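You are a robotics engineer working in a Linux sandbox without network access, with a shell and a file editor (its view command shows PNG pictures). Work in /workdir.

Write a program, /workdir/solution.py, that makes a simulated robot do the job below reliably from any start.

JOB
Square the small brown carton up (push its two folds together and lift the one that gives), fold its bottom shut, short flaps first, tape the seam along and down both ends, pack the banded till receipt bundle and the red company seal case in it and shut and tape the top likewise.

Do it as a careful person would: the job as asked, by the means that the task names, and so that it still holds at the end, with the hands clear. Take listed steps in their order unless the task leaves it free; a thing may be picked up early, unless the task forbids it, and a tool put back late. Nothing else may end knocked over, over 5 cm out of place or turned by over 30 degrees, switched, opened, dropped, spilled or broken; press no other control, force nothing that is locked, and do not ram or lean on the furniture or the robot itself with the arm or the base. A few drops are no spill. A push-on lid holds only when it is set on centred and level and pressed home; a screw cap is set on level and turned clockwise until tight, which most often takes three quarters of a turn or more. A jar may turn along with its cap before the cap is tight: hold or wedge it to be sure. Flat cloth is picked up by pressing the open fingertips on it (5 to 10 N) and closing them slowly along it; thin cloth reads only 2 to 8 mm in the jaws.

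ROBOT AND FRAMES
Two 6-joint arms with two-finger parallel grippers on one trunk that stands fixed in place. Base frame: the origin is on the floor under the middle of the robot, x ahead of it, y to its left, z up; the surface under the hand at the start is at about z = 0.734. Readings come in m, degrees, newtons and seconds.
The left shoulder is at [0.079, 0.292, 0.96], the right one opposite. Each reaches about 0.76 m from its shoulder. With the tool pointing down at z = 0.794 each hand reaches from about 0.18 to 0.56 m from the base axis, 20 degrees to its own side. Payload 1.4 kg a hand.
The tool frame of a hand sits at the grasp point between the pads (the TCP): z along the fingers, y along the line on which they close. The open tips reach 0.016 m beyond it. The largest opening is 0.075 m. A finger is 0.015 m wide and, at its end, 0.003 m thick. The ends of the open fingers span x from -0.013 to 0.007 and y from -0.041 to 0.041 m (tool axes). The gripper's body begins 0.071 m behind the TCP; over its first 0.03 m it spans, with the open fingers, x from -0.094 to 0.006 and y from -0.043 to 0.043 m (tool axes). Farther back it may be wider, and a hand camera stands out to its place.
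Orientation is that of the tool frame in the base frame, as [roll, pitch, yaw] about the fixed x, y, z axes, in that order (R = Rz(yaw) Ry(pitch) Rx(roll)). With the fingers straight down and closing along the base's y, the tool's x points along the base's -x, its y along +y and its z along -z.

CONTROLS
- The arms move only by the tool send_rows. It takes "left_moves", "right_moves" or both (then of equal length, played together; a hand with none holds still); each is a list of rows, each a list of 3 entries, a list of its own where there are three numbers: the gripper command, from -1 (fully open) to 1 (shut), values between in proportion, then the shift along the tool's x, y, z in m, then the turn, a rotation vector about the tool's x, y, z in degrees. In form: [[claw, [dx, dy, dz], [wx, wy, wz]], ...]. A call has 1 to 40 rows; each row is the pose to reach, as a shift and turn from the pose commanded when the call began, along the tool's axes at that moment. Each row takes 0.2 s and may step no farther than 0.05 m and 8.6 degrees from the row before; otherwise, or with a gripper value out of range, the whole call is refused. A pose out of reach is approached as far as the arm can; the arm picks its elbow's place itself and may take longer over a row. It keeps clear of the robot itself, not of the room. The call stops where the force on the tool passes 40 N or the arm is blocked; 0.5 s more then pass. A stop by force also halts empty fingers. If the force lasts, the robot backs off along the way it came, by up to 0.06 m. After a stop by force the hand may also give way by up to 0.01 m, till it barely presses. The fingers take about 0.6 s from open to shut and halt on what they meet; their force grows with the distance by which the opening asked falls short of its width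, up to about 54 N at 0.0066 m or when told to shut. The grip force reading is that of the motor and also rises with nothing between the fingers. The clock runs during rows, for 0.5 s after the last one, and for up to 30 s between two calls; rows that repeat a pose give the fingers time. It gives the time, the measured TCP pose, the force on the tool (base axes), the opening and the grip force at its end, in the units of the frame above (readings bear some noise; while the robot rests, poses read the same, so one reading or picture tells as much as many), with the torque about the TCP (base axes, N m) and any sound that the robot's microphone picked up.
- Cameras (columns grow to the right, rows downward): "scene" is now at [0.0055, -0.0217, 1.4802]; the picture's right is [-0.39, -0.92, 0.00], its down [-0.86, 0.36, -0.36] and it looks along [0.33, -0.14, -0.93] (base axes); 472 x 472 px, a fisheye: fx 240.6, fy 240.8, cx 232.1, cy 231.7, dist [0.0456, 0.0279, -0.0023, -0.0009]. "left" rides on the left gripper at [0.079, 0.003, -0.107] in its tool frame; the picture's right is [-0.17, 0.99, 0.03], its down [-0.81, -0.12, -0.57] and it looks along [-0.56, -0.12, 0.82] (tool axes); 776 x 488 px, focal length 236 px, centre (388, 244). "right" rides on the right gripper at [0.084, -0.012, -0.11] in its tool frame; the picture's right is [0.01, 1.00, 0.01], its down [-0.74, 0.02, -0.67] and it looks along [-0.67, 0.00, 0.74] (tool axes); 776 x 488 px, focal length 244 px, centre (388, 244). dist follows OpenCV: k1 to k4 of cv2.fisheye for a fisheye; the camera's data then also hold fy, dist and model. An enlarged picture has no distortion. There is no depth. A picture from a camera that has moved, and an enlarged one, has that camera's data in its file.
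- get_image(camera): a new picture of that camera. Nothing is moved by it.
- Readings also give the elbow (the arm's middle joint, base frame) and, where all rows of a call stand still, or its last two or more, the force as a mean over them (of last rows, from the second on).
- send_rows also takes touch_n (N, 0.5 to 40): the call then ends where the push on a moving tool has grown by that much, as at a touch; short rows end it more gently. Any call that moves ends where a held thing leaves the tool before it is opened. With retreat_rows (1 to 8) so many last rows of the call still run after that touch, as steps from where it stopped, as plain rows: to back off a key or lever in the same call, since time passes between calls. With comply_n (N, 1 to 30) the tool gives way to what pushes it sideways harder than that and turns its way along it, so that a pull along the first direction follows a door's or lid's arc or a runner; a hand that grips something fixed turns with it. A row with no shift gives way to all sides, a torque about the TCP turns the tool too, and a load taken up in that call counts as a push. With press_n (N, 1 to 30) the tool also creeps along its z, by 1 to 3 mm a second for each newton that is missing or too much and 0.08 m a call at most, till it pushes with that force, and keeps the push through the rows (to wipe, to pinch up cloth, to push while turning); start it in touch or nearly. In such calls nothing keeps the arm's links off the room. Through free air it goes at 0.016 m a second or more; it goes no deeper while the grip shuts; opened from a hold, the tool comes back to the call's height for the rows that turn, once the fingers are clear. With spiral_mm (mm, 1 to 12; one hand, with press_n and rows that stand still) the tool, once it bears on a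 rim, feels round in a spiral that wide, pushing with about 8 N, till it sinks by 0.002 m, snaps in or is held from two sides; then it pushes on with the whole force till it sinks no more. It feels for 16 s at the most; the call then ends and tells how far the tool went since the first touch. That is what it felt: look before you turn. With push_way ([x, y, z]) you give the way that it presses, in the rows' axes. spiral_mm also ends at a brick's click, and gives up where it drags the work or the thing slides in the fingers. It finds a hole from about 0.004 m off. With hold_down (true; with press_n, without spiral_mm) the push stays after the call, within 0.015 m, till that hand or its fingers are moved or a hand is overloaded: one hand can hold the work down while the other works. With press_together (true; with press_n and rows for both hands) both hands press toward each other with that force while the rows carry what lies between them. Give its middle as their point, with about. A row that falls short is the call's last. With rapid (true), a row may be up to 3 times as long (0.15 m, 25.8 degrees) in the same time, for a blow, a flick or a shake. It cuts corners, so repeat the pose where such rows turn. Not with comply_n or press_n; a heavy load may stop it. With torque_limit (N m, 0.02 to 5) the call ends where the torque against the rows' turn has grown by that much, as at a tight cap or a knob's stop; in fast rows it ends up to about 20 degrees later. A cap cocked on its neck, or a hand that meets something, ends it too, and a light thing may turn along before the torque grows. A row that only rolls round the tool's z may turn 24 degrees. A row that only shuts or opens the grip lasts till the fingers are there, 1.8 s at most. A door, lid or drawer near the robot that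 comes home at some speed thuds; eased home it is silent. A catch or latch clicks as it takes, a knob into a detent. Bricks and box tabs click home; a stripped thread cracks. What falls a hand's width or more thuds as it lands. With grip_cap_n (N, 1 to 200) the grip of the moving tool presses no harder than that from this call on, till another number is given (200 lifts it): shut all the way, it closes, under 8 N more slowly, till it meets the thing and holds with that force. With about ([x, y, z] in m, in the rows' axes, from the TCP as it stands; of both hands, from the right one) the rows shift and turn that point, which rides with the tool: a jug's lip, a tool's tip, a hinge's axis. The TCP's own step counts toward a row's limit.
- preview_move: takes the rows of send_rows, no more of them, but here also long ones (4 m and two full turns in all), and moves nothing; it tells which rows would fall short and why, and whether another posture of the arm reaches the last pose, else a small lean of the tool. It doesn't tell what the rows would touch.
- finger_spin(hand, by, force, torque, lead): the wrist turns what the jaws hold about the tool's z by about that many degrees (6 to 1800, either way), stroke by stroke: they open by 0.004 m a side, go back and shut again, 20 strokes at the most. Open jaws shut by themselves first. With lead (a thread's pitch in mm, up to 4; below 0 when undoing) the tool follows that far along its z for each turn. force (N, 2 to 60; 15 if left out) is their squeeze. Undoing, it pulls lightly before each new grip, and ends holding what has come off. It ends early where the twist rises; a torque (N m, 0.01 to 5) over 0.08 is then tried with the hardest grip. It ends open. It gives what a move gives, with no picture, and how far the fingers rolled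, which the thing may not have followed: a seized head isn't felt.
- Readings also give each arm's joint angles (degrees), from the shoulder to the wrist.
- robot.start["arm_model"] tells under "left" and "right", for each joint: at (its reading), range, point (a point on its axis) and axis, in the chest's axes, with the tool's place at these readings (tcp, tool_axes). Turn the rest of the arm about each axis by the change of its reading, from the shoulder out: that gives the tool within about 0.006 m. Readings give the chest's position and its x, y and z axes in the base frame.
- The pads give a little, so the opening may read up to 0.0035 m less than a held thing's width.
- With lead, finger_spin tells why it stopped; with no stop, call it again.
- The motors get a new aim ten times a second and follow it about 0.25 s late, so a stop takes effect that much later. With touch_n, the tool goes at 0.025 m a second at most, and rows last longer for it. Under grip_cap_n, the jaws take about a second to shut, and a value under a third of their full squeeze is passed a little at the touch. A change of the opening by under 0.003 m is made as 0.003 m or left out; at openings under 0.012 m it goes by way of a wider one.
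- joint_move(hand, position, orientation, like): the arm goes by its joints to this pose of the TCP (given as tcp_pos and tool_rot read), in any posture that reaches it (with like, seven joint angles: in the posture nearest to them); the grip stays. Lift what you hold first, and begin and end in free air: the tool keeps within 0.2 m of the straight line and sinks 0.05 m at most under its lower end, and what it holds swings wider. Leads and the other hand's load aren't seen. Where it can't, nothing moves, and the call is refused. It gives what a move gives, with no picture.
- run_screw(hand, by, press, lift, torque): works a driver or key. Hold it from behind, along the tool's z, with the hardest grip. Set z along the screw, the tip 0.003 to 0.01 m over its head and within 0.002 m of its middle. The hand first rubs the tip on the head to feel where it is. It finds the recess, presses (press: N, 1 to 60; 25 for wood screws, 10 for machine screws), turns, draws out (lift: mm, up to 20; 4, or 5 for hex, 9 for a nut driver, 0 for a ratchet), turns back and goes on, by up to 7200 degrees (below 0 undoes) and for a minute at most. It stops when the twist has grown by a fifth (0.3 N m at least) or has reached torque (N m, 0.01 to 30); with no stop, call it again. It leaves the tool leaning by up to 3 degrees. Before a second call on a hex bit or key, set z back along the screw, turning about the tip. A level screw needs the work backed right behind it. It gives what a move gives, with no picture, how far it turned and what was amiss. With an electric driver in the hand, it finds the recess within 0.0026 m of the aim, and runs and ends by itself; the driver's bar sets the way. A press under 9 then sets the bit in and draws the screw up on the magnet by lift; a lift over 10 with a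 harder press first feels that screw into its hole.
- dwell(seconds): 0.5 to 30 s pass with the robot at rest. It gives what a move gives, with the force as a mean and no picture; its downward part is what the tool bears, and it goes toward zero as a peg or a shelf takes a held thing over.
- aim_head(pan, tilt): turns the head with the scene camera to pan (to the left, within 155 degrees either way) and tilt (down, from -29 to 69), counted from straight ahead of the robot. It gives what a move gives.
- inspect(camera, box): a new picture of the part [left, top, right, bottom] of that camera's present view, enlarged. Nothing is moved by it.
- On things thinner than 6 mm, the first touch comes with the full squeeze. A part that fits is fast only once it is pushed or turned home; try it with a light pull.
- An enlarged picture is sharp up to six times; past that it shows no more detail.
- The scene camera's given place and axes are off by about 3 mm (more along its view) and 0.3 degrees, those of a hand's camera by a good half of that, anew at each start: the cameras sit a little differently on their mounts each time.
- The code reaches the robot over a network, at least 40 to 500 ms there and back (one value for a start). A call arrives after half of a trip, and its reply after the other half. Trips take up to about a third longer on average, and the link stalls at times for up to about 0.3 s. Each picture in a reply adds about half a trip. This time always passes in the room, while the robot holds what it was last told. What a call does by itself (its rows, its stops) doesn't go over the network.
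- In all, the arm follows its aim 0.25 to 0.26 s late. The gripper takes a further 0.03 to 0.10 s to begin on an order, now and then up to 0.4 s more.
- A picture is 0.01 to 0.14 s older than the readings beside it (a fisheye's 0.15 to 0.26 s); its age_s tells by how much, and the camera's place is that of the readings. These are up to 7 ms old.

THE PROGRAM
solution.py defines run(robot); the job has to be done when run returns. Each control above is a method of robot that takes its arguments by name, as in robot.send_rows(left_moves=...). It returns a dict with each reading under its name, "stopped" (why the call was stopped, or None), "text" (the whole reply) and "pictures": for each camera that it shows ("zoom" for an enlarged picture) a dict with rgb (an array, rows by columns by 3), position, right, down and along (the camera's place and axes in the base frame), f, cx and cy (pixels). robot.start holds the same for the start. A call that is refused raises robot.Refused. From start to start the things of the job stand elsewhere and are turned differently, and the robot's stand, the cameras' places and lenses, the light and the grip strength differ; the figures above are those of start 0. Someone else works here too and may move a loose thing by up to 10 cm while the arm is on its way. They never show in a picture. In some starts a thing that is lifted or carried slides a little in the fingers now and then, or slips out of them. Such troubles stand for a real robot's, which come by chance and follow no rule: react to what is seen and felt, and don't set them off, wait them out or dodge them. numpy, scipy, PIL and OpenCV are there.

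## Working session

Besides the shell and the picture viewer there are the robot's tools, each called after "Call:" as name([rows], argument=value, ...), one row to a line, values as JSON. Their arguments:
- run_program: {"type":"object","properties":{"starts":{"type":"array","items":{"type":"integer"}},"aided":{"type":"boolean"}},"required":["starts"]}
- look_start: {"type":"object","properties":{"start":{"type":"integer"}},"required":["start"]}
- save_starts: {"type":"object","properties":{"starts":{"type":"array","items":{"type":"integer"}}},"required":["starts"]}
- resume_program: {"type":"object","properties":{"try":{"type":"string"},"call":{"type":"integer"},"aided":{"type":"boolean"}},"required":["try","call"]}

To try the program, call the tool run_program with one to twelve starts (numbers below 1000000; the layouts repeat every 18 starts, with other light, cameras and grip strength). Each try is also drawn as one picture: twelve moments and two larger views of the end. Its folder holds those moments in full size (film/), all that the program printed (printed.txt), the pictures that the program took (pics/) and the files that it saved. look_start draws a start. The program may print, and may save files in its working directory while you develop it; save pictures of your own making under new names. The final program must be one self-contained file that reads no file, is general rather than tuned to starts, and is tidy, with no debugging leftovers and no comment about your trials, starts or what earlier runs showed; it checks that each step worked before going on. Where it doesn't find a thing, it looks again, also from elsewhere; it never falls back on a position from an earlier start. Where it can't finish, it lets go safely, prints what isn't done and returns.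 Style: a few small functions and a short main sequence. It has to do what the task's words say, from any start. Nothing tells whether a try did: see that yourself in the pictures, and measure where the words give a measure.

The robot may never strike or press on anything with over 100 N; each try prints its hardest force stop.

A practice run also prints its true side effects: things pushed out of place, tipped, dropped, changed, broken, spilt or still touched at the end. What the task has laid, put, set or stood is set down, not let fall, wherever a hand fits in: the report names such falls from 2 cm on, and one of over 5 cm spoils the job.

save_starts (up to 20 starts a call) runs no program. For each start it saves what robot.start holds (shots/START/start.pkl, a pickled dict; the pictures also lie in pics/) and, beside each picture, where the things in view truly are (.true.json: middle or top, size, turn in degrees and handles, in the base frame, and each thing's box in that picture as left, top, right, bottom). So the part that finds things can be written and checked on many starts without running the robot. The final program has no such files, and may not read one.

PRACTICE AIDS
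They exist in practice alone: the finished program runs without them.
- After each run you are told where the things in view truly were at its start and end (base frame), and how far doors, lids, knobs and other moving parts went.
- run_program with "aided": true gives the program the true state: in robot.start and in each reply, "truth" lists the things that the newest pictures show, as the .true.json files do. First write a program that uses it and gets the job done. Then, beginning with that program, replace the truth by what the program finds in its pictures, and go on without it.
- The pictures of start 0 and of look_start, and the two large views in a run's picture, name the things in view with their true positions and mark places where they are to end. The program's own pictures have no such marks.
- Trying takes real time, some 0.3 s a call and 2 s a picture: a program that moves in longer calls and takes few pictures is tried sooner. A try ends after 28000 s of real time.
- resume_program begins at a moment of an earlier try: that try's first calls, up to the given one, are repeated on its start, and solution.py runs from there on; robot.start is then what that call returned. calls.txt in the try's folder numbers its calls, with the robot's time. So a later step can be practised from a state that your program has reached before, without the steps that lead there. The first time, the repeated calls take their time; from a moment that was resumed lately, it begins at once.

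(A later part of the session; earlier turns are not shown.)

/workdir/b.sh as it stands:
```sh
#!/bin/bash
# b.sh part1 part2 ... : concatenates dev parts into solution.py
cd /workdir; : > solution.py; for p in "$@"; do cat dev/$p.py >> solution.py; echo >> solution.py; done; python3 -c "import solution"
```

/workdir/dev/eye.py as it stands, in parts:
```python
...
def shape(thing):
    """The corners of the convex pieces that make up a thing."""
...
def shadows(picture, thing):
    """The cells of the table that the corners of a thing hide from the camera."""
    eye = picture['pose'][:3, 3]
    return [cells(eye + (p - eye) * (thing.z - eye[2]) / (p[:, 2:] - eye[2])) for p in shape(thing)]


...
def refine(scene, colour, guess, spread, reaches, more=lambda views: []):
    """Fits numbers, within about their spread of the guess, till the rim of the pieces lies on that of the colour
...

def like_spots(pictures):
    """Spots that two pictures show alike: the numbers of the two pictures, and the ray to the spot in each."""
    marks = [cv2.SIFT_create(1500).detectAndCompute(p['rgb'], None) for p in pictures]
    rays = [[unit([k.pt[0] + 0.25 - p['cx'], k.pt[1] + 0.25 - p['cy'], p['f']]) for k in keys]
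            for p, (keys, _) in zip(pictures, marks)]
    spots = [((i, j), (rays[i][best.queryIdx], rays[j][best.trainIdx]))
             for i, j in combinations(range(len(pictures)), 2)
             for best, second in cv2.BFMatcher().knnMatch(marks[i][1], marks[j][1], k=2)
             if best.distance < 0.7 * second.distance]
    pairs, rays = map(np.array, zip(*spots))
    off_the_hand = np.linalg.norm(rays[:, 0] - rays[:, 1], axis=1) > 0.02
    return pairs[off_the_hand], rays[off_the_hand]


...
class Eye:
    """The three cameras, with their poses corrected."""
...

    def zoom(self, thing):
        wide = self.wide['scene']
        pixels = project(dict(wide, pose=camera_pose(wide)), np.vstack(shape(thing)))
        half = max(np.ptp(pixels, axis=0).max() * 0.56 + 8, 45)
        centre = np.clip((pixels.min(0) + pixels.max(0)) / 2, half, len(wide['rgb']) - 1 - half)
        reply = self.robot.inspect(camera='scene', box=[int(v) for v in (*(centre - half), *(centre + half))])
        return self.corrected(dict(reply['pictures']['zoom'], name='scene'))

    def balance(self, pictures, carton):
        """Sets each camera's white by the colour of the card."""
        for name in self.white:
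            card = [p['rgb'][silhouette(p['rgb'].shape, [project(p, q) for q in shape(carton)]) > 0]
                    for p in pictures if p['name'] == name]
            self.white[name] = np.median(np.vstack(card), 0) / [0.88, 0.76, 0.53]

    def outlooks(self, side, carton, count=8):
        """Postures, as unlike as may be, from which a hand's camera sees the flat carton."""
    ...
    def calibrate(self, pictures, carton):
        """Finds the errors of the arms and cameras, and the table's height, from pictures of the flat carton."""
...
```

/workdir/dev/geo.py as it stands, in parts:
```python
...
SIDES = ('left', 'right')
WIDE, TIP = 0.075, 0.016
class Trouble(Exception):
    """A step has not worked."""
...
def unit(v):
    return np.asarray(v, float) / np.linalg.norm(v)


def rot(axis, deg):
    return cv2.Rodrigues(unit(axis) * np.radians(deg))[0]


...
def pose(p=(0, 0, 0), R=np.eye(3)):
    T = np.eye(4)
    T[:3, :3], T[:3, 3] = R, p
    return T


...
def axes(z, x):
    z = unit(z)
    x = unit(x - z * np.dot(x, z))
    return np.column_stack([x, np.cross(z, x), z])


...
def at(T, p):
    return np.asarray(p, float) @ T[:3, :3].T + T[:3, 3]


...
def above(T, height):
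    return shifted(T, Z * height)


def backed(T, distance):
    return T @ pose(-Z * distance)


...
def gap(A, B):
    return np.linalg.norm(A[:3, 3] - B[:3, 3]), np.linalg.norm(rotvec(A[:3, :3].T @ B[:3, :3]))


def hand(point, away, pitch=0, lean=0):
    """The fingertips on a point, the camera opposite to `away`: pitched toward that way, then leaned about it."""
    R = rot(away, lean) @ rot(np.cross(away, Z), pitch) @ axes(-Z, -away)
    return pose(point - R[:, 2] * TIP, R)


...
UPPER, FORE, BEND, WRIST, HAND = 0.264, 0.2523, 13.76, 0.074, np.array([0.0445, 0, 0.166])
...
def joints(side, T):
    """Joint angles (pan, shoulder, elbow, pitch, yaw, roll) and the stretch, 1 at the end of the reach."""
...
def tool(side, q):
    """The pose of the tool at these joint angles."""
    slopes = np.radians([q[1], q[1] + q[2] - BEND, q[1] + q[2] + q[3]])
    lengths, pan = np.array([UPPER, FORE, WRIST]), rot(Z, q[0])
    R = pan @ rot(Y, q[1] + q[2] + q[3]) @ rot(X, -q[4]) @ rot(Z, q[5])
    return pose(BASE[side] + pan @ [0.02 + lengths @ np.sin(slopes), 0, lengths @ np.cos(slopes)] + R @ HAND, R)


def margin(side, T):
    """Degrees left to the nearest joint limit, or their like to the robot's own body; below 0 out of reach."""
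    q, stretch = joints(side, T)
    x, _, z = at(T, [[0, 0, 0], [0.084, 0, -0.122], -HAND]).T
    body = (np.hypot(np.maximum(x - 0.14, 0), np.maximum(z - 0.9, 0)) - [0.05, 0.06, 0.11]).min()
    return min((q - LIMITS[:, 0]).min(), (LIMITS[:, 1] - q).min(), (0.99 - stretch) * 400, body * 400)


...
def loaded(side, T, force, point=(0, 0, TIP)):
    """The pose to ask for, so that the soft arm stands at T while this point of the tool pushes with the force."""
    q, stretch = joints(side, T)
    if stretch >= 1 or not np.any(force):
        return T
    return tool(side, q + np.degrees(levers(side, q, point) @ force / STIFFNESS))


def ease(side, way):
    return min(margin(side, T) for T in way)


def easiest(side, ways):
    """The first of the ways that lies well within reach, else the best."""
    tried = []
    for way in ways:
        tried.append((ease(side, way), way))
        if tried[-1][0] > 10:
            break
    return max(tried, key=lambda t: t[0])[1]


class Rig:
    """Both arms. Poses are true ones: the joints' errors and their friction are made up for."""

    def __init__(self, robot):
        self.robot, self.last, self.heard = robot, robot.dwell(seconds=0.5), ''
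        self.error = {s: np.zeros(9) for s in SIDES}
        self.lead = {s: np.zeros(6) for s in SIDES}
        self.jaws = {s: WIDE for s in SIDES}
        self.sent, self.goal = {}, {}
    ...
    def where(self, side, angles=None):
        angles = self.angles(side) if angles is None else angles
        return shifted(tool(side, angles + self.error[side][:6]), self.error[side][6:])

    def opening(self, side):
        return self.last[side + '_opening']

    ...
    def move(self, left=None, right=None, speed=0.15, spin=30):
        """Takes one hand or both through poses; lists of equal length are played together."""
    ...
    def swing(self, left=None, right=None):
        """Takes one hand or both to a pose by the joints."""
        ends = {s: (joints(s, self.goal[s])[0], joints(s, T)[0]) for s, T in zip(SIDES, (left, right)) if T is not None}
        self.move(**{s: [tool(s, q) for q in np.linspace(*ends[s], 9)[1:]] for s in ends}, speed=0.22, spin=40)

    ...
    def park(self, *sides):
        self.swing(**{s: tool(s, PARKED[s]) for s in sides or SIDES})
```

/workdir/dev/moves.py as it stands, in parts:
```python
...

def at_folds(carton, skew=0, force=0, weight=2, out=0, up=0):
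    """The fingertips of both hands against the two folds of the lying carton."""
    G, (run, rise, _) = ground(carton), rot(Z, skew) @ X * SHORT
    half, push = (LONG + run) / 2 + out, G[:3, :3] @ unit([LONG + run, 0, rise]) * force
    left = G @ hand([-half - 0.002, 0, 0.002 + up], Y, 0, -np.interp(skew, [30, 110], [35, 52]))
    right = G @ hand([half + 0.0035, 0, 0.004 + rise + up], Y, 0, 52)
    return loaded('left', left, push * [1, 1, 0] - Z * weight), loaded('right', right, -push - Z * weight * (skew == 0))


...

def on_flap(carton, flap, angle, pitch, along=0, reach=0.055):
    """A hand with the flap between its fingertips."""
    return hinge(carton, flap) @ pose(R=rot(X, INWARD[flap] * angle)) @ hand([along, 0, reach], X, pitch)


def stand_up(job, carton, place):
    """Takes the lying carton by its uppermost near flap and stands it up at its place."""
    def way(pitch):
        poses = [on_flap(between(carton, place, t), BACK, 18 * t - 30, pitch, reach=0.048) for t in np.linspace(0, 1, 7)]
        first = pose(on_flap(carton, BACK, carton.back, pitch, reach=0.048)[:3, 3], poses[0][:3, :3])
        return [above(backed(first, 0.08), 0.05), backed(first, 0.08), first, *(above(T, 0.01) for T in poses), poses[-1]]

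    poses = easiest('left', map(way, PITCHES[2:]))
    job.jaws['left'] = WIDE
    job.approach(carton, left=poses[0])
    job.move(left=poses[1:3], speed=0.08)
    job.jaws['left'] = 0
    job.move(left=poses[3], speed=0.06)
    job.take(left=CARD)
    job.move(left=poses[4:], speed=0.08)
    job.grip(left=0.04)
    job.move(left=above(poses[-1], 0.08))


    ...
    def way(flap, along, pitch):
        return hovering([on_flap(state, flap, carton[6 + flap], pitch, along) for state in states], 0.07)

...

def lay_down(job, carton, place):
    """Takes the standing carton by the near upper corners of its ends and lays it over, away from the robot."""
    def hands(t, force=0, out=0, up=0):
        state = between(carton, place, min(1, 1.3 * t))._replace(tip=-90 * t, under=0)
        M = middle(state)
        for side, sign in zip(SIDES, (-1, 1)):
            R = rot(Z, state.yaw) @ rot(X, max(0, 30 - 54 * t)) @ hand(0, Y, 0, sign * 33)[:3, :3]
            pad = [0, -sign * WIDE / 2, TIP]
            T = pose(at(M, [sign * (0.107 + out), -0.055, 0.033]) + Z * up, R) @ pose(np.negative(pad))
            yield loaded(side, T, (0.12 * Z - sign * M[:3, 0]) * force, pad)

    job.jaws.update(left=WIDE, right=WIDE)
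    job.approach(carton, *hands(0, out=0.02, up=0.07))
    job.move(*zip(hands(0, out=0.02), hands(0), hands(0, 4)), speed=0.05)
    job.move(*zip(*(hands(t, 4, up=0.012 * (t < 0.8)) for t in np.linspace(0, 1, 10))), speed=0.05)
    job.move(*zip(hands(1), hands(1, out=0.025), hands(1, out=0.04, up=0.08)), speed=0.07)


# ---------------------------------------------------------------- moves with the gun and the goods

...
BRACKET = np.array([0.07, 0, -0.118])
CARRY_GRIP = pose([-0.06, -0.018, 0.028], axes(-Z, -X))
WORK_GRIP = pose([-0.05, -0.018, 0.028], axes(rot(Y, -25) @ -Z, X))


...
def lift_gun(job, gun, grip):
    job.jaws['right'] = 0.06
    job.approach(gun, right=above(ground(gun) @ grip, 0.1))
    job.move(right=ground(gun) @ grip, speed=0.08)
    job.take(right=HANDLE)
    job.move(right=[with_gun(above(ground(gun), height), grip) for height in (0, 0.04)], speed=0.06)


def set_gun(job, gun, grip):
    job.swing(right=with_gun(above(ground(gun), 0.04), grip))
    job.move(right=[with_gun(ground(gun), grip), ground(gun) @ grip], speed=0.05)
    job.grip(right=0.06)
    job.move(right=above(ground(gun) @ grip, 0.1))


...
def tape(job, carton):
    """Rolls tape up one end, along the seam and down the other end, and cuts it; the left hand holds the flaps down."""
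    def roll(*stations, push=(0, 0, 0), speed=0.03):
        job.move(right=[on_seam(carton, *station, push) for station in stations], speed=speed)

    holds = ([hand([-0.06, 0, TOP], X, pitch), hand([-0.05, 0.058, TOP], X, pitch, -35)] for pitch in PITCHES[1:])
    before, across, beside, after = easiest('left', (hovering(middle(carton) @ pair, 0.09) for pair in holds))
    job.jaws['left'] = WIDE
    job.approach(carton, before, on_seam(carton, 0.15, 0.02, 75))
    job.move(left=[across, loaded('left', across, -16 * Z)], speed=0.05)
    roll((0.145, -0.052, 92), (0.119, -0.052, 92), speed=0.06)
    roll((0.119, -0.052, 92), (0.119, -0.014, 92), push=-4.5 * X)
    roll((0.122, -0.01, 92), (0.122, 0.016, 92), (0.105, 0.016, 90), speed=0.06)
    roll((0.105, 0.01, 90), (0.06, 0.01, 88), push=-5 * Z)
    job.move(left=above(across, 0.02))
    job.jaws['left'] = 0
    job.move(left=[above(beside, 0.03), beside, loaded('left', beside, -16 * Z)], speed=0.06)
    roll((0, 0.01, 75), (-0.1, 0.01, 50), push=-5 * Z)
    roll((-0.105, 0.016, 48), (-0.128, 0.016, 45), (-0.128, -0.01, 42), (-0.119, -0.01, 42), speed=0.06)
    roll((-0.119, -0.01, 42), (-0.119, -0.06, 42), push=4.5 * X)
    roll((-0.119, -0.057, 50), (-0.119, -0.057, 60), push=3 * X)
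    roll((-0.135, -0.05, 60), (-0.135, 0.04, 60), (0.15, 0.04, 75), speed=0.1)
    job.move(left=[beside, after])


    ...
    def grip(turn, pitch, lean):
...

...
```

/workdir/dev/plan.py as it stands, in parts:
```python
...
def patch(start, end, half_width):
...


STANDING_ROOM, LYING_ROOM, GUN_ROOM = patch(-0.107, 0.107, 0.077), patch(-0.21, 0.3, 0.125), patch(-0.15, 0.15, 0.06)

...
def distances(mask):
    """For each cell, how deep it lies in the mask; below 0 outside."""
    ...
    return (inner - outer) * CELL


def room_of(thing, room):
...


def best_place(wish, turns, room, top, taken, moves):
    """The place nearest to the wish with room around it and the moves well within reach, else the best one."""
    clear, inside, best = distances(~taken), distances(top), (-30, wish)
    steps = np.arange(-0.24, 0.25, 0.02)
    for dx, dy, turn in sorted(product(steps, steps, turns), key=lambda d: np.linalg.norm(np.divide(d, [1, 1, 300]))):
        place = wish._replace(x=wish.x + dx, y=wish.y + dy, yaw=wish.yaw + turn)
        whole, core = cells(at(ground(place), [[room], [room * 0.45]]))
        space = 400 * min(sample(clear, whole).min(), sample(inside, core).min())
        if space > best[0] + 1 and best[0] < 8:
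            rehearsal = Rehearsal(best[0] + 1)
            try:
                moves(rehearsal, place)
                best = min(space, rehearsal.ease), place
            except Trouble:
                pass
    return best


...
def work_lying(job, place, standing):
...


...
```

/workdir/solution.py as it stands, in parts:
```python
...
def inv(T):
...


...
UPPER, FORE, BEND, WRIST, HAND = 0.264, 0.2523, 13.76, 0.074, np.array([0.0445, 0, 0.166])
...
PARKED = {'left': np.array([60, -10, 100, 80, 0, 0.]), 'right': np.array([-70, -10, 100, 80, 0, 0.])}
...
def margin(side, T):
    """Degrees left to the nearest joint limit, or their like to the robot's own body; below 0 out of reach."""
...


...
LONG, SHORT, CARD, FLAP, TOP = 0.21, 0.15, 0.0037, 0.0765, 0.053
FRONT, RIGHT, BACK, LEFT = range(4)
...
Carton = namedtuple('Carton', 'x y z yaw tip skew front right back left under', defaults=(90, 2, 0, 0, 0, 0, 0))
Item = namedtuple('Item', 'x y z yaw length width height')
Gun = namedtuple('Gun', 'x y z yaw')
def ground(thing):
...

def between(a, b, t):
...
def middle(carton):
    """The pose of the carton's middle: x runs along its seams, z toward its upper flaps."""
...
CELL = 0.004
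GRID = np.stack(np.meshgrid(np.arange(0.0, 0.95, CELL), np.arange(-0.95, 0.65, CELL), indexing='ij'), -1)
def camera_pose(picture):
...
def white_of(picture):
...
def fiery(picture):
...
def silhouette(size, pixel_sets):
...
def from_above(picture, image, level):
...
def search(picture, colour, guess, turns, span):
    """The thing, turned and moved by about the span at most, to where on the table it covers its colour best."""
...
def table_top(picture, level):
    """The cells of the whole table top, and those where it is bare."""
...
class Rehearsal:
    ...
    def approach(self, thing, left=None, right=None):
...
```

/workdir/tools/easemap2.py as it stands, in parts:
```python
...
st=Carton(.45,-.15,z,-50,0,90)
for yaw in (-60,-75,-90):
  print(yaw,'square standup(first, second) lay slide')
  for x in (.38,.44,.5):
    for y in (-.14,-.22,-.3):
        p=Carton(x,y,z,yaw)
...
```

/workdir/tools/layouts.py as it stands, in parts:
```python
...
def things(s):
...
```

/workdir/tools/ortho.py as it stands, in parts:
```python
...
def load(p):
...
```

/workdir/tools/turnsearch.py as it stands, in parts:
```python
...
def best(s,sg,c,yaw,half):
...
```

```bash
cd /workdir && python3 - <<'E'
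m=open('/workdir/dev/moves.py').read()
a,b=m.index('def at_folds('),m.index('def on_flap(')
m=m[:a]+'''def at_fold(side, carton, pitch, skew=0, force=0, weight=0, out=0, up=0):
    """The fingertips against the fold on their own side of the lying carton."""
    G, (run, rise, _) = ground(carton), rot(Z, skew) @ X * SHORT
    half, push = (LONG + run) / 2 + out + 0.006 * np.sin(np.radians(pitch)), unit([LONG + run, 0, rise]) * force
    if side == 'left':
        T, push = hand([-half - 0.002, 0, 0.003 + up], Y, pitch, -np.interp(skew, [30, 110], [35, 52])), push * X
    else:
        T, push = hand([half + 0.0035, 0, 0.005 + rise + up], Y, pitch, 52), -push
    return loaded(side, G @ T, G[:3, :3] @ push - Z * weight)


def square(job, carton):
    """Pushes the folds together and lifts the right one, past square, since the card springs back."""
    def hands(*stations):
        return [[at_fold(side, carton, pitches[side], *station) for station in stations] for side in SIDES]

    first, last = (0, 0, 0, 0.015, 0.08), (55, 0, 0, 0.03, 0.06)
    pitches = {side: easiest_of(side, range(0, 41, 10), lambda p: [at_fold(side, carton, p, *s) for s in (first, [120], last)])
               for side in SIDES}
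    job.jaws.update(left=0, right=0.005)
    job.approach(carton, *(way[0] for way in hands(first)))
    job.move(*hands((0, 0, 0, 0.015, 0.01)), speed=0.1)
    job.move(*hands((0, 0, 2, 0.015), (0, 0, 2), (0, 11, 2)), speed=0.04)
    job.move(*hands(*((a, np.interp(a, [12, 50], [14, 6]), 1) for a in range(12, 121, 12))), speed=0.05)
    job.move(*hands((95, 2), [70], (55, 0, 0, 0.02), last), speed=0.07)


'''+m[b:]
m=m.replace('''        first = pose(on_flap(carton, BACK, carton.back, pitch, reach=0.048)[:3, 3], poses[0][:3, :3])
        return [above(backed(first, 0.08), 0.05), backed(first, 0.08), first, *(above(T, 0.01) for T in poses), poses[-1]]
''','''        before, first = (pose(on_flap(carton, BACK, carton.back, pitch, reach=reach)[:3, 3], poses[0][:3, :3])
                         for reach in (0.085, 0.048))
        return [above(before, 0.07), before, first, *(above(T, 0.01) for T in poses), poses[-1]]
''').replace('PITCHES[2:]','PITCHES[1:]')
a,b=m.index('def lay_down('),m.index('# ---------------------------------------------------------------- moves with')
m=m[:a]+'''def at_corner(side, carton, pitch, force=0, out=0, up=0):
    """An open hand with the pad of its lower finger on the carton's end, near an upper corner."""
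    M, sign = middle(carton), -1 if side == 'left' else 1
    R, pad = rot(Z, carton.yaw) @ rot(X, pitch) @ hand(0, Y, 0, sign * 33)[:3, :3], np.array([0, -sign * WIDE / 2, TIP])
    T = pose(at(M, [sign * (0.107 + out), -0.055, 0.033]) + Z * up - R @ pad, R)
    return loaded(side, T, (0.12 * Z - sign * M[:3, 0]) * force, pad)


def lay_down(job, carton, place):
    """Takes the standing carton between two pads and lays it over, away from the robot."""
    def poses(side, pitch, stations):
        return [at_corner(side, between(carton, place, min(1, 1.3 * t))._replace(tip=-90 * t), pitch, *how)
                for t, *how in stations]

    def hands(*stations):
        return [poses(side, pitches[side], stations) for side in SIDES]

    first, last = (0, 0, 0.02, 0.05), (1, 0, 0.03, 0.05)
    pitches = {side: easiest_of(side, (20, 30, 40), lambda p: poses(side, p, [first, [0.6], [1], last])) for side in SIDES}
    job.jaws.update(left=WIDE, right=WIDE)
    job.approach(carton, *(way[0] for way in hands(first)))
    job.move(*hands((0, 0, 0.02), [0], (0, 4)), speed=0.05)
    job.move(*hands(*((t, 4, 0, 0.012 * (t < 0.8)) for t in np.linspace(0, 1, 10))), speed=0.05)
    job.move(*hands([1], (1, 0, 0.025), last), speed=0.07)


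'''+m[b:]
m=m.replace("CARRY_GRIP = pose([-0.06, -0.018, 0.028], axes(-Z, -X))\nWORK_GRIP = pose([-0.05, -0.018, 0.028], axes(rot(Y, -25) @ -Z, X))","WORK_GRIP = pose([-0.05, -0.018, 0.028], axes(rot(Y, -25) @ -Z, X))\nCARRY_GRIP = WORK_GRIP @ pose(R=rot(Z, 180))")
m=m.replace("above(ground(gun) @ grip, 0.1)","above(ground(gun) @ grip, 0.08)")
open('/workdir/dev/moves.py','w').write(m)
g=open('/workdir/dev/geo.py').read()
a,b=g.index('def easiest('),g.index('class Rig')
g=g[:a]+'''def easiest_of(side, choices, way):
    """The first choice whose way lies well within reach, else the best."""
    tried = []
    for choice in choices:
        tried.append((ease(side, way(choice)), choice))
        if tried[-1][0] > 10:
            break
    return max(tried, key=lambda t: t[0])[1]


def easiest(side, ways):
    return easiest_of(side, ways, list)


'''+g[b:]
g=g.replace('''    x, _, z = at(T, [[0, 0, 0], [0.084, 0, -0.122], -HAND]).T
    body = (np.hypot(np.maximum(x - 0.14, 0), np.maximum(z - 0.9, 0)) - [0.05, 0.06, 0.11]).min()
''','''    beyond = np.maximum(abs(at(T, [[0, 0, 0], [0.084, 0, -0.122], -HAND])) - [0.14, 0.38, 0.9], 0)
    body = (np.linalg.norm(beyond, axis=1) - [0.04, 0.05, 0.1]).min()
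''')
open('/workdir/dev/geo.py','w').write(g)
E
./b.sh geo eye moves plan dbg2 && sed -i 's/for yaw in (-60,-75,-90)/for yaw in (-75,-90,-105)/; s/(-.14,-.22,-.3)/(-.12,-.2,-.28)/' tools/easemap2.py && python3 tools/easemap2.py; python3 -c "
from solution import *
c=Carton(0,0,0,0,0,90)
for s in SIDES:
    T=at_corner(s,c,20); print(at(T,[[0,.0375,.016],[0,-.0375,.016]]))"
```

```text
-75 square standup(first, second) lay slide
0.38 -0.12   11        -25l2B     -14l2B       2r1J4     30      
0.38 -0.20   13        -25l2B     -14l2B       2r1J4     34      
0.38 -0.28    0r5J4    -25l2B     -14l2B       2r1J4     36      
0.44 -0.12   24        -22l2B     -14l2B       2r1J4     21      
0.44 -0.20   22        -22l2B     -14l2B       2r1J4     26      
0.44 -0.28   -4r5J4    -22l2B     -14l2B       2r1J4     28      
0.50 -0.12   16          0l2B      -1l2B       2r1J4     27      
0.50 -0.20   19          0l2B      -1l2B       2r1J4     13      
0.50 -0.28  -25r3S       0l2B      -1l2B       2r1J4     16      
-90 square standup(first, second) lay slide
0.38 -0.12   17        -25l2B     -14l2B       2r1J4     31      
0.38 -0.20   12        -25l2B     -14l2B       2r1J4     34      
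0.38 -0.28   10        -25l2B     -14l2B       2r1J4     36      
0.44 -0.12   14        -16l2B     -12l2B       2r1J4     22      
0.44 -0.20   12        -16l2B     -12l2B       2r1J4     26      
0.44 -0.28   10        -16l2B     -12l2B       2r1J4     28      
0.50 -0.12   26          5l2B       8          2r1J4     -2r1S   
0.50 -0.20   24          5l2B       8          2r1J4     13      
0.50 -0.28   21          4l4S       8          2r1J4     16      
-105 square standup(first, second) lay slide
0.38 -0.12   12        -25l2B     -14l2B       2r1J4     32      
0.38 -0.20    7r4B     -25l2B     -14l2B       2r1J4     35      
0.38 -0.28   11        -25l2B     -14l2B       2r1J4     36      
0.44 -0.12   22         -4l2B       2l2B       2r1J4     23      
0.44 -0.20   20         -4l2B       2l2B       2r1J4     27      
0.44 -0.28   17         -4l2B       2l2B       2r1J4     29      
0.50 -0.12   19         17         16          2r1J4      1r1S   
0.50 -0.20   17         16         16          2r1J4     14      
0.50 -0.28   10          2l4S      12        -17l4S      17      
gun
0.35 -0.5   18         29         30         20         10          0r4J6     -8r4J6    -17r4J6  
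0.35 -0.6   26         31         20         10          0r1J4    -14r1S     -29r1S     -42r1S   
0.35 -0.7   18         -2r1S     -26r1S     -48r1S     -67r1S     -84r1S     -98r1S    -109r1S   
0.45 -0.5    3r3J6     15         26         28         17          4r1J4    -13r1S     -31r1S   
0.45 -0.6   13         24         14        -10r1S     -32r1S     -53r1S     -72r1S     -87r1S   
0.45 -0.7  -16r4S     -31r4S     -53r1S     -77r1S     -99r1S    -118r1S    -135r1S    -149r1S   
0.55 -0.5   -6r3J6      5r3J6     10         -4r4S     -23r1S     -47r1S     -70r1S     -90r1S   
0.55 -0.6   -7r4S     -21r4S     -37r4S     -54r1S     -78r1S    -101r1S    -122r1S    -140r1S   
0.55 -0.7  -61r4S     -76r4S     -92r4S    -116r1S    -139r1S    -161r1S    -180r1S    -196r1S   
[[-0.107  -0.055   0.16  ]
 [-0.0441 -0.069   0.1984]]
[[ 0.0441 -0.069   0.1984]
 [ 0.107  -0.055   0.16  ]]
```

```bash
cd /workdir && sed -i 's/- \[0.04, 0.05, 0.1\]).min()/- [0.04, 0.05, 0.065]).min()/' dev/geo.py && sed -i 's/reach=0.048) for t in np.linspace(0, 1, 7)\]/reach=0.048) for t in np.linspace(0.1, 1, 7)]/' dev/moves.py && python3 - <<'E'
p=open('/workdir/dev/plan.py').read()
p+='''

def plan(top, taken, carton, gun):
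    """Where the carton is to stand and to lie, and where the gun is to wait. `taken` has all cells that are not bare."""
    standing = best_place(Carton(0.44, -0.1, carton.z, -50, 0, 90), (-10, 0, 10), STANDING_ROOM, top,
                          taken | room_of(gun, GUN_ROOM), work_standing)
    lying = best_place(Carton(*standing[1][:3], -100), range(-30, 31, 10), LYING_ROOM, top, taken,
                       lambda job, place: work_lying(job, place, standing[1]))
    taken = taken | room_of(carton, LYING_ROOM * [0.65, 1, 1]) | room_of(lying[1], LYING_ROOM) | room_of(standing[1], LYING_ROOM)
    waiting = best_place(Gun(0.42, -0.56, gun.z, 40), range(-30, 31, 10), GUN_ROOM, top, taken, work_gun)
    return standing, lying, waiting
'''
open('/workdir/dev/plan.py','w').write(p)
E
./b.sh geo eye moves plan dbg2 && cat > tools/tplan.py <<'E'
import sys,pickle,time; sys.path+=['.','tools']
from solution import *
from layouts import things
ims=[]
for s in map(int,sys.argv[1:]):
    st=pickle.load(open(f'shots/{s}/start.pkl','rb')); p=dict(st['pictures']['scene']); p.update(pose=camera_pose(p),white=white_of(p)); T=things(s)
    z=T['banded till receipt bundle']['foot_top_z'][0]-.004
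    gun=search(p,fiery,Gun(.45,-.55,z,0),range(-60,60,6),.2); c=search(p,brown,Carton(.4,-.2,z,-90),range(-50,50,5),1)
    top,bare=table_top(p,z); top=top>0; tray=(from_above(p,fiery(p),z)>.5)&(GRID[...,1]>-.12)&top
    n,lab,stt,_=cv2.connectedComponentsWithStats(np.uint8(tray)); tray=silhouette(top.shape,[np.argwhere(lab==1+stt[1:,4].argmax())[:,::-1]])>0
    ys=np.arange(-.1,.35,.05); xs=[GRID[top[:,int((y+.95)/CELL)].argmax(),0,0] for y in ys]; k=np.polyfit(ys,xs,1); d=GRID[...,0]-np.polyval(k,GRID[...,1])
    top=(d>0)&(GRID[...,1]>-.85); taken=tray|((d>.41)&(abs(GRID[...,1]-c.y)<.26))
    t=time.time(); P=plan(top,taken,c,gun); print(s,'edge %.2f'%np.polyval(k,-.15),*['%3.0f (%.2f %.2f %4.0f)'%(e,q.x,q.y,q.yaw) for e,q in P],'%.0fs'%(time.time()-t),flush=True)
E
(python3 tools/tplan.py 0 1 2 3 4 5 6 7 8 & python3 tools/tplan.py 9 10 11 12 13 14 15 16 17; wait) | sort -n
```

```text
0 edge 0.23  10 (0.46 -0.08  -50)  11 (0.44 -0.18 -110)  11 (0.46 -0.60   30) 5s
1 edge 0.33   7 (0.44 -0.14  -60)   1 (0.44 -0.28 -100)  10 (0.42 -0.70   10) 19s
2 edge 0.18   8 (0.44 -0.12  -60)   3 (0.46 -0.20  -90)  12 (0.42 -0.64   20) 16s
3 edge 0.32   7 (0.48 -0.02  -40)  -2 (0.48 -0.12 -100)   9 (0.42 -0.60   40) 17s
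4 edge 0.21   5 (0.44 -0.14  -60)   9 (0.46 -0.24  -90)  12 (0.40 -0.68   20) 13s
5 edge 0.20   9 (0.44 -0.12  -60)   8 (0.46 -0.20  -90)  12 (0.42 -0.64   20) 3s
6 edge 0.30  -1 (0.42 -0.16  -50)   1 (0.44 -0.28  -90)   9 (0.42 -0.70   10) 22s
7 edge 0.27   8 (0.44 -0.14  -60)  10 (0.46 -0.22 -100)  10 (0.44 -0.66   20) 7s
8 edge 0.34   8 (0.46 -0.10  -50)  11 (0.46 -0.12 -100)   8 (0.44 -0.60   40) 3s
9 edge 0.22   9 (0.46 -0.10  -50)   8 (0.48 -0.14  -90)  12 (0.42 -0.60   30) 3s
10 edge 0.23  10 (0.46 -0.08  -50)  11 (0.48 -0.08  -90)  14 (0.42 -0.56   40) 4s
11 edge 0.33  10 (0.46 -0.08  -50)  14 (0.46 -0.10 -100)   8 (0.46 -0.58   40) 4s
12 edge 0.18  10 (0.44 -0.10  -60)   4 (0.46 -0.18  -90)  12 (0.42 -0.64   30) 8s
13 edge 0.30   6 (0.44 -0.10  -50)  10 (0.46 -0.20 -100)  13 (0.46 -0.64   20) 10s
14 edge 0.25  -4 (0.36 -0.00  -50)   8 (0.42 -0.16 -110)  11 (0.44 -0.58   30) 18s
15 edge 0.31   7 (0.44 -0.12  -60)   9 (0.48 -0.24  -90)   8 (0.42 -0.68   20) 22s
16 edge 0.23  10 (0.44 -0.10  -60)   9 (0.46 -0.18  -90)  12 (0.42 -0.64   30) 5s
17 edge 0.31  -2 (0.42 -0.16  -50)   3 (0.46 -0.26  -90)  11 (0.42 -0.68   10) 32s
```

```bash
cd /workdir && python3 - <<'E'
p=open('/workdir/dev/plan.py').read()
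p=p[:p.index('def plan(')]+'''def plan(picture, carton, gun):
    """Where the carton is to stand and to lie, and where the gun is to wait."""
    top, bare = table_top(picture, carton.z)
    loose = cv2.dilate(silhouette(top.shape, shadows(picture, carton) + shadows(picture, gun)) | room_of(gun, GUN_ROOM), np.ones((15, 15)))
    taken = cv2.morphologyEx(np.uint8(top > bare + loose), cv2.MORPH_OPEN, np.ones((7, 7))) > 0
    standing = best_place(Carton(0.44, -0.1, carton.z, -50, 0, 90), (-10, 0, 10), STANDING_ROOM, top,
                          taken | room_of(gun, GUN_ROOM), work_standing)
    lying = best_place(Carton(*standing[:3], -100), range(-30, 31, 10), LYING_ROOM, top, taken,
                       lambda job, place: work_lying(job, place, standing))
    taken |= room_of(carton, FLAT_ROOM) | room_of(lying, LYING_ROOM) | room_of(standing, FLAT_ROOM)
    return standing, lying, best_place(Gun(0.42, -0.56, gun.z, 40), range(-30, 31, 10), GUN_ROOM, top, taken, work_gun)
'''
p=p.replace("STANDING_ROOM, LYING_ROOM, GUN_ROOM = patch(-0.107, 0.107, 0.077), patch(-0.21, 0.3, 0.125), patch(-0.15, 0.15, 0.06)","FLAT_ROOM, LYING_ROOM = patch(-0.18, 0.18, 0.125), patch(-0.21, 0.3, 0.125)\nSTANDING_ROOM, GUN_ROOM = patch(-0.107, 0.107, 0.077), patch(-0.15, 0.15, 0.06)")
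p=p.replace("distances(top), (-30","distances(top > 0), (-30").replace("    return best\n","    note('place', best)\n    return best[1]\n")
open('/workdir/dev/plan.py','w').write(p)
e=open('/workdir/dev/eye.py').read()
e=e.replace('''    def zoom(self, thing):''','''    def zoom(self, *things):''').replace("np.vstack(shape(thing)))\n        half","np.vstack(sum(map(shape, things), [])))\n        half")
e=e.replace('''    def balance(self''','''    def find(self, colour, guesses, turns, span):
        """The likeliest of the guesses, fitted to the thing as it is now. Where none fits, the table is searched."""
        for _ in range(3):
            picture = self.zoom(*guesses)
            share, thing = max(fit(picture, colour, guess) for guess in guesses)
            note('find', picture, colour, guesses, thing, share)
            if share > 0.6:
                return thing
            wide = self.picture()
            guesses = [search(wide, colour, guess, turns, span) for guess in guesses]
        raise Trouble(f'the {type(thing).__name__.lower()} is not to be seen as it should be')

    def balance(self''')
e=e.replace('''def like_spots(''','''def leeway(thing):
    """How far each number of a thing may be off."""
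    spread = [0.03, 0.03, 0, 12]
    if isinstance(thing, Carton):
        return spread + [0, 15 * (thing.skew > 5 and not thing.under)] + [8 * (thing.tip == 0)] * 4 + [0]
    return spread + [0.006, 0.003, 0.002] * isinstance(thing, Item)


def fit(picture, colour, guess):
    """The share of the thing's rim that is seen in the picture, and the thing as it lies there."""
    def scene(x):
        return [picture], shape(guess._make(x))

    x, share = refine(scene, colour, np.array(guess), leeway(guess), (60, 45, 30, 20, 12, 8, 6))
    return share, guess._make(x)


def like_spots(''')
open('/workdir/dev/eye.py','w').write(e)
E
cat > dev/job.py <<'E'

# ---------------------------------------------------------------- the job

class Job(Rig):
    """The arms, the cameras and what is known of the things."""

    def __init__(self, robot):
        super().__init__(robot)
        self.eye = Eye(self)
        self.carton = self.standing = self.lying = self.gun = self.gun_home = self.gun_stand = None

    def approach(self, thing, left=None, right=None):
        self.swing(left, right)

    def attempt(self, moves, *args):
        """Makes the moves and clears the view. Tells whether they went through."""
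        try:
            moves(self, *args)
            return True
        except Trouble as trouble:
            print(f'{moves.__name__}: {trouble}')
            self.let_go()
            return False
        finally:
            self.park()

    def let_go(self):
        self.grip(left=0.06, right=0.06)
        self.swing(*(tool(s, joints(s, self.goal[s])[0] - [0, 20, 0, 0, 0, 0]) for s in SIDES))

    def see_carton(self, *guesses):
        self.carton = self.eye.find(brown, [self.carton, *guesses], range(-45, 46, 5), 0.2)
        return self.carton

    def see_gun(self, *guesses):
        self.gun = self.eye.find(fiery, [self.gun, *guesses], range(-180, 180, 6), 0.2)
        return self.gun


def tries(count):
    yield from range(count)
    raise Trouble(f'{count} tries have failed')


def is_at(thing, place, distance, turn):
    return np.all(np.less(gap(ground(thing), ground(place)), (distance, turn)))


def placed(thing, place, **changes):
    return thing._make(place[:4] + thing[4:])._replace(**changes)


def survey(job):
    """Finds the carton and the gun, sets the arms right by pictures of the carton, and plans the places."""
    job.park()
    overview = job.eye.picture()
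    carton = search(overview, brown, Carton(0.4, -0.1, job.level, -90), range(-85, 90, 5), 1)
    pictures = [job.eye.zoom(carton)]
    for side in SIDES:
        for T in job.eye.outlooks(side, carton):
            job.swing(**{side: T})
            pictures.append(job.eye.picture(side))
        job.park(side)
    job.carton, share = job.eye.calibrate(pictures, carton)
    note('survey', job, overview, pictures, share)
    overview = job.eye.picture()
    job.gun = search(overview, fiery, Gun(0.45, -0.55, job.carton.z, 0), range(-180, 180, 6), 0.3)
    job.gun_home = job.see_gun()
    job.standing, job.lying, job.gun_stand = plan(overview, job.see_carton(), job.gun)


def carry_gun(job, place):
    lift_gun(job, job.gun, CARRY_GRIP)
    set_gun(job, place, CARRY_GRIP)


def put_gun(job, place):
    for _ in tries(4):
        if is_at(job.see_gun(place), place, 0.02, 8):
            return
        job.attempt(carry_gun, place)


def square_up(job):
    for _ in tries(7):
        carton = job.see_carton(job.lying, job.carton._replace(skew=60))
        if carton.skew > 40:
            return
        if is_at(carton, job.lying, 0.02, 8):
            job.attempt(square, carton)
        else:
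            job.attempt(slide, carton, job.lying)


def stand(job):
    for _ in tries(4):
        place = placed(job.carton, job.standing, tip=0, back=-12)
        if job.see_carton(place).tip == 0:
            return
        job.attempt(stand_up, job.carton, place)


def make_true(job):
    for _ in tries(4):
        if abs(job.see_carton(placed(job.carton, job.standing, skew=90)).skew - 90) < 4:
            return
        job.attempt(true_up, job.carton, job.standing)
E
cat > dev/dbg3.py <<'E'
import pickle,time,os,glob
np.set_printoptions(precision=3, suppress=True, linewidth=200)
TRUTH={}; LOG=[]; CALLS=[0]; JOB=[]
class Spy:
    def __init__(s,r): s.r=r; s.start=r.start; s.Refused=r.Refused; s.note(r.start)
    def note(s,r):
        if r.get('truth'):
            s.fresh={t['name'].replace('small brown carton','c').strip():t for t in r['truth']}; TRUTH.update(s.fresh)
        return r
    def __getattr__(s,n):
        if n=='fresh': return {}
        def f(**k):
            CALLS[0]+=1; return s.note(getattr(s.r,n)(**k))
        return f
def errs(g,sides=SIDES):
    return ' '.join('%s e%s F%s'%(s[0],np.round((g.where(s)[:3,3]-g.goal[s][:3,3])*1000).astype(int),np.round(g.last[s+'_force']).astype(int)) for s in sides)
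def short(t): return '('+' '.join('%.3f'%v if i<3 or (isinstance(t,Item) and i>3) else '%.0f'%v for i,v in enumerate(t))+')'
def brief():
    o=[]; T=JOB[0].robot.fresh
    for n,t in sorted(T.items()):
        if 'wall' in n and n!=max(k for k in T if 'wall' in k): continue
        if 'now' in t and 'flap' in n and abs(t['now'])<3: continue
        if 'now' in t: o.append('%s=%.0f' % (''.join(w[0] for w in n.split()[1:]).upper(), t['now']))
    for a,b in (('c','c back wall'),('c left wall','c right wall')):
        if a in T and b in T: o.append('%s y%s t%s'%((np.add(T[a]['centre'],T[b]['centre'])/2),T[a]['yaw'],T[a].get('tilt'))); break
    return ' '.join(o)
NAMES={'fiery':'red tape gun','pale':'banded till receipt bundle','deep_red':'red company seal case'}
def note(kind,*a):
    if kind=='place': print(' place %.0f'%a[0][0],short(a[0][1][:4]))
    if kind=='survey':
        print(' survey %.2f'%a[3],short(a[0].carton[:4])); pickle.dump(dict(over=a[1],pics=a[2],truth=dict(TRUTH),wide=a[0].eye.wide,mount=a[0].eye.mount,place0=a[0].carton[:4]),open('D.pkl','wb'))
    if kind=='find':
        p,col,gs,t,sh=a; T=JOB[0].robot.fresh.get(NAMES.get(col.__name__))
        print(' #%d see %.2f'%(CALLS[0],sh),short(t),'|',brief() if col is brown else T and (T['centre'],T['yaw']) or '')
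        LOG.append(dict(p=p,col=col.__name__,guesses=[(type(g).__name__,tuple(g)) for g in gs],thing=(type(t).__name__,tuple(t)),share=sh,truth=dict(JOB[0].robot.fresh)))
def save(job):
    S={k:(type(v).__name__,tuple(v)) for k,v in vars(job).items() if isinstance(v,tuple) and hasattr(v,'_fields')}
    pickle.dump(dict(S=S,error=job.error,eye={k:getattr(job.eye,k) for k in ('wide','mount','white','error')}),open('S%d.pkl'%CALLS[0],'wb')); print(' saved',CALLS[0],'t=%.0f'%job.last['clock'])
def begin(robot,f=None):
    robot=Spy(robot)
    if f is None:
        job=Job(robot); job.level=.733
    else:
        job=Job.__new__(Job); Rig.__init__(job,robot); D=pickle.load(open('/workdir/runs/'+f,'rb')); job.error=D['error']; job.eye=Eye.__new__(Eye); vars(job.eye).update(D['eye'],rig=job,robot=robot)
        for k,(t,v) in D['S'].items(): setattr(job,k,globals()[t](*v))
        for s in SIDES: job.goal[s]=job.where(s)
        CALLS[0]+=int(f.split('/S')[1][:-4])
    JOB.append(job); return job
def play(job,*steps):
    try:
        for step in steps:
            print(step.__name__); step(job); save(job)
    except Trouble as t: print('TROUBLE',t)
    finally: pickle.dump(LOG,open('L.pkl','wb'))
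def watch(job,label=''):
    job.eye.zoom(job.carton._replace(tip=0,skew=90,under=0),job.carton); print('  ',label,errs(job),'op %.4f %.4f'%(job.opening('left'),job.opening('right')),brief(),job.heard); job.heard=''
def watching(job):
    mv=job.move
    def move(*a,**k):
        mv(*a,**k)
        if k.get('speed',.15)<.2: watch(job)
    job.move=move
E
cat > dev/t1.py <<'E'
def run(robot):
    job=begin(robot)
    play(job,survey,watching,lambda j: put_gun(j,j.gun_stand),square_up,stand,make_true)
E
./b.sh geo eye moves plan job dbg3 t1; cat tools/dry.py; head -20 runs/052*/calls.txt
```

```text
"""dry run: kinematics only"""
import solution as S, numpy as np, sys
from solution import *
class Fake:
    Refused=ValueError
    def __init__(s):
        s.T={k:links(k,np.array([sg*20,10,90,70,0,0.]))[1] for k,sg in zip(SIDES,(-1,1))}; s.t=0; s.start=s.rep()
    def rep(s):
        r={'stopped':None,'text':'','clock':s.t,'truth':[]}
        for k,T in s.T.items():
            r.update({k+'_tcp_pos':T[:3,3].tolist(),k+'_tool_rot':Rotation.from_matrix(T[:3,:3]).as_euler('xyz',degrees=True).tolist(),k+'_opening':.02,k+'_grip_force':0,k+'_force':[0,0,0],k+'_torque':[0,0,0]})
        return r
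    def send_rows(s,**k):
        for h in SIDES:
            if h+'_moves' in k:
                _,d,w=k[h+'_moves'][-1]; s.T[h]=s.T[h]@pose(d,Rotation.from_rotvec(np.radians(w)).as_matrix())
        return s.rep()
    def joint_move(s,**k): return s.rep()
    def dwell(s,**k): return s.rep()
S.look=lambda *a,**k:None; S.errs=lambda *a,**k:''; S.rec=lambda *a,**k:None; S.brief=lambda *a:None
mv=Rig.move; rw=Rig.row; acc=[]
def row(g,side,T):
    r=rw(g,side,T); acc.append(dict(g.goal)); return r
def move(g,*a,**k):
    acc.clear(); r=mv(g,*a,**k); A=acc[::3]+acc[-1:]
    P=[{s:hand_pts(s,G[s],(1-g.grip[s])*.0375) for s in SIDES} for G in A]
    hh=min((np.linalg.norm(p['left'][:,None,:3]-p['right'][None,:,:3],axis=2)-p['left'][:,None,3]-p['right'][None,:,3]).min() for p in P)
    body=min(np.hypot(np.maximum(p[s][:-4,0]-.14,0),np.maximum(np.abs(p[s][:-4,2]-.88)-.02,0)).__sub__(p[s][:-4,3]).min() for p in P for s in SIDES)
    f=sys._getframe(1)
    while f.f_code.co_name in('both','step','swing','<lambda>'): f=f.f_back
    print('L%d'%f.f_lineno,'m',[round(min(margin(s,G[s]) for G in A)) for s in SIDES],'hh %d body %d low %d'%(hh*1000,body*1000,1000*(min((p[s][:,2]-p[s][:,3]).min() for p in P for s in SIDES)-.736)),end='; ')
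    return r
Rig.move=move; Rig.row=row
S.run(Fake())
1 0.8 s joint_move
2 1.6 s joint_move
3 2.7 s aim_head
4 2.8 s get_image
5 8.4 s send_rows
6 8.5 s inspect
7 10.3 s send_rows
8 11.7 s send_rows
9 13.2 s send_rows
10 13.3 s inspect
11 13.4 s inspect
12 13.5 s inspect
13 15.4 s send_rows
14 17.1 s send_rows
15 18.9 s send_rows
16 20.1 s send_rows
17 21.3 s send_rows
18 22.8 s send_rows
19 22.9 s inspect
20 23.0 s inspect
```

```bash
cd /workdir && cat > tools/dry.py <<'E'
"""dry run: kinematics and clearances"""
import sys; sys.path+=['.']
import solution as S
from solution import *
class Fake:
    Refused=ValueError
    def __init__(s): s.T={k:tool(k,PARKED[k]) for k in SIDES}; s.t=0
    def rep(s,**k):
        r={'stopped':None,'text':'','clock':s.t}
        for k,T in s.T.items(): r.update({k+'_tcp_pos':T[:3,3].tolist(),k+'_tool_rot':Rotation.from_matrix(T[:3,:3]).as_euler('xyz',degrees=True).tolist(),k+'_opening':.02})
        return r
    def send_rows(s,**k):
        for h in SIDES:
            if h+'_moves' in k:
                _,d,w=k[h+'_moves'][-1]; s.T[h]=s.T[h]@pose(d,Rotation.from_rotvec(np.radians(w)).as_matrix()); n=len(k[h+'_moves'])
        s.t+=n*.2+.8; return s.rep()
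    joint_move=dwell=rep
def hand_pts(side,T,op):
    P=[[x,sg*(y+op/2),z,0] for sg in (1,-1) for xs,y,z in (((.006,-.008),.002,.016),((.006,-.04),.013,-.03),((.006,-.06),.02,-.05)) for x in xs]
    P+=[[x,y,z,0] for x in (.006,-.044,-.094) for y in (-.045,0,.045) for z in (-.068,-.1)]+[[-.0445,0,z,.028] for z in (-.12,-.15,-.18)]+[[.084,0,-.122,.016],[.05,0,-.112,.008]]
    P=np.array(P); P[:,:3]=at(T,P[:,:3]); q=joints(side,T)[0]; a=q[1]+q[2]+q[3]; R=rot(Z,q[0])@rot(Y,a); w=at(T,-HAND); j4=w-R[:,2]*WRIST; el=j4-(rot(Z,q[0])@rot(Y,q[1]+q[2]-BEND))[:,2]*FORE
    return np.vstack([P,[[*(w-R[:,0]*.06),.035],[*j4,.04],[*(j4*.7+el*.3),.045],[*(j4*.4+el*.6),.045]]])
def dist(P,pieces):
    d=9
    for p in pieces:
        if len(p)!=8: c=p.mean(0); d=min(d,(np.hypot(np.maximum(np.linalg.norm(P[:,:2]-c[:2],axis=1)-.054,0),np.maximum(abs(P[:,2]-c[2])-.025,0))-P[:,3]).min()); continue
        E=p[[4,2,1]]-p[0]; L=np.linalg.norm(E,axis=1); u=(P[:,:3]-p[0])@(E/L[:,None]).T
        d=min(d,(np.linalg.norm(u-np.clip(u,0,L),axis=1)-P[:,3]).min())
    return d
GP=np.vstack(shape(Gun(0,0,0,0))+[[[.1535,-.051,.005],[.1535,-.051,.053],[.1415,-.063,.005],[.1415,-.063,.053]]])
class Dry(Rig):
    def approach(s,thing,left=None,right=None): s.swing(left,right)
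    def __getattr__(s,n): return lambda *a,**k:None
    def check_hold(s,**k): pass
    def pts(s):
        P={k:hand_pts(k,s.goal[k],s.jaws[k]) for k in SIDES}
        if s.g is not None: P['right']=np.vstack([P['right'],np.c_[at(s.goal['right']@inv(s.g),GP),0*GP[:,0]]])
        return P
    def row(s,side,T):
        r=super().row(side,T); P=s.pts(); L,R=P['left'],P['right']
        v=[margin(side,T)/1000,(np.linalg.norm(L[:,None,:3]-R[None,:,:3],axis=2)-L[:,None,3]-R[None,:,3]).min(),9,9]
        if s.sw: v[2:]=dist(P[side],s.obst),(P[side][:,2]-P[side][:,3]).min()-z
        s.w=np.minimum(s.w,v); return r
    def swing(s,*a,**k): s.sw=True; super().swing(*a,**k); s.sw=False
S.loaded=lambda side,T,*a:T
z=.73
def dry(st,ly,gs):
    j=Dry(Fake()); st=Carton(*st[:2],z,st[2],0,90); ly=Carton(*ly[:2],z,ly[2]); gs=Gun(*gs[:2],z,gs[2]); up=st._replace(under=90); it=Item(.5,.12,z+.004,30,.12,.055,.042); o=[]
    def go(f,a,b,*args,park=True):
        j.w=np.full(4,9.); ex=shape(it)*(f is not pack)+(shape(gs) if f not in(lift_gun,tape,set_gun) else []); j.obst=shape(a)+ex
        try: f(j,*args)
        except Trouble as t: o.append('!!')
        j.obst=shape(b)+ex
        if park: j.park()
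        o.append('%s%s'%(f.__name__,np.minimum(np.round(j.w*1000),99).astype(int).tolist()))
    go(slide,ly,ly,ly,ly); l6=ly._replace(skew=60); go(square,ly,l6,ly); s6=st._replace(skew=60); go(stand_up,l6,s6,l6,s6); go(true_up,s6,st,s6,st)
    for c in (st,up):
        if c is up: go(pack,c,c,it,c,.0075); go(pack,c,c,it._replace(height=.028,width=.034),c,.05)
        for f in (LEFT,RIGHT): go(crease,c,c,c,f)
        go(fold,c,c,c,(LEFT,RIGHT),170); c=c._replace(left=90,right=90)
        for f in (FRONT,BACK): go(crease,c,c,c,f)
        d=c._replace(front=45,back=45); go(fold,c,d,c,(BACK,FRONT),90); e=c._replace(front=90,back=90)
        go(lift_gun,d,d,gs,WORK_GRIP,park=False); j.g=WORK_GRIP; go(tape,d,e,d,park=False); go(set_gun,e,e,gs,WORK_GRIP,park=False); j.g=None; j.park()
        if not c.under: l9=ly._replace(skew=90,under=90); go(lay_down,e,l9,e,ly._replace(skew=90)); go(stand_up,l9,up,l9,up)
    print('[margin, hand-hand, swing-things, swing-table]',' '.join(o),'t=%.0f'%j.robot.t)
for a in [((.46,-.08,-50),(.44,-.18,-110),(.46,-.6,30)),((.44,-.14,-60),(.46,-.24,-90),(.42,-.68,20))][:int(sys.argv[1])]: dry(*a)
E
python3 tools/dry.py 2
```

```text
Traceback (most recent call last):
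  File "/workdir/tools/dry.py", line 66, in <module>
    for a in [((.46,-.08,-50),(.44,-.18,-110),(.46,-.6,30)),((.44,-.14,-60),(.46,-.24,-90),(.42,-.68,20))][:int(sys.argv[1])]: dry(*a)
                                                                                                                               ~~~^^^^
  File "/workdir/tools/dry.py", line 56, in dry
    go(slide,ly,ly,ly,ly); l6=ly._replace(skew=60); go(square,ly,l6,ly); s6=st._replace(skew=60); go(stand_up,l6,s6,l6,s6); go(true_up,s6,st,s6,st)
    ~~^^^^^^^^^^^^^^^^^^^
  File "/workdir/tools/dry.py", line 51, in go
    try: f(j,*args)
         ~^^^^^^^^^
  File "/workdir/solution.py", line 623, in slide
    job.approach(carton, right=above(way[0], 0.1))
    ~~~~~~~~~~~~^^^^^^^^^^^^^^^^^^^^^^^^^^^^^^^^^^
  File "/workdir/tools/dry.py", line 32, in approach
    def approach(s,thing,left=None,right=None): s.swing(left,right)
                                                ~~~~~~~^^^^^^^^^^^^
  File "/workdir/tools/dry.py", line 44, in swing
    def swing(s,*a,**k): s.sw=True; super().swing(*a,**k); s.sw=False
                                    ~~~~~~~~~~~~~^^^^^^^^
  File "/workdir/solution.py", line 234, in swing
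    self.move(**{s: [tool(s, q) for q in np.linspace(*ends[s], 9)[1:]] for s in ends}, speed=0.22, spin=40)
    ~~~~~~~~~^^^^^^^^^^^^^^^^^^^^^^^^^^^^^^^^^^^^^^^^^^^^^^^^^^^^^^^^^^^^^^^^^^^^^^^^^^^^^^^^^^^^^^^^^^^^^^
  File "/workdir/solution.py", line 225, in move
    old, new = aims[-1], {s: self.row(s, blend(*w[i:i + 2], t)) for s, w in ways.items()}
                             ~~~~~~~~^^^^^^^^^^^^^^^^^^^^^^^^^^
  File "/workdir/tools/dry.py", line 40, in row
    r=super().row(side,T); P=s.pts(); L,R=P['left'],P['right']
                             ~~~~~^^
  File "/workdir/tools/dry.py", line 37, in pts
    if s.g is not None: P['right']=np.vstack([P['right'],np.c_[at(s.goal['right']@inv(s.g),GP),0*GP[:,0]]])
                                                                                  ~~~^^^^^
  File "/workdir/solution.py", line 50, in inv
    return pose(-T[:3, :3].T @ T[:3, 3], T[:3, :3].T)
                 ~^^^^^^^^
TypeError: 'function' object is not subscriptable
```

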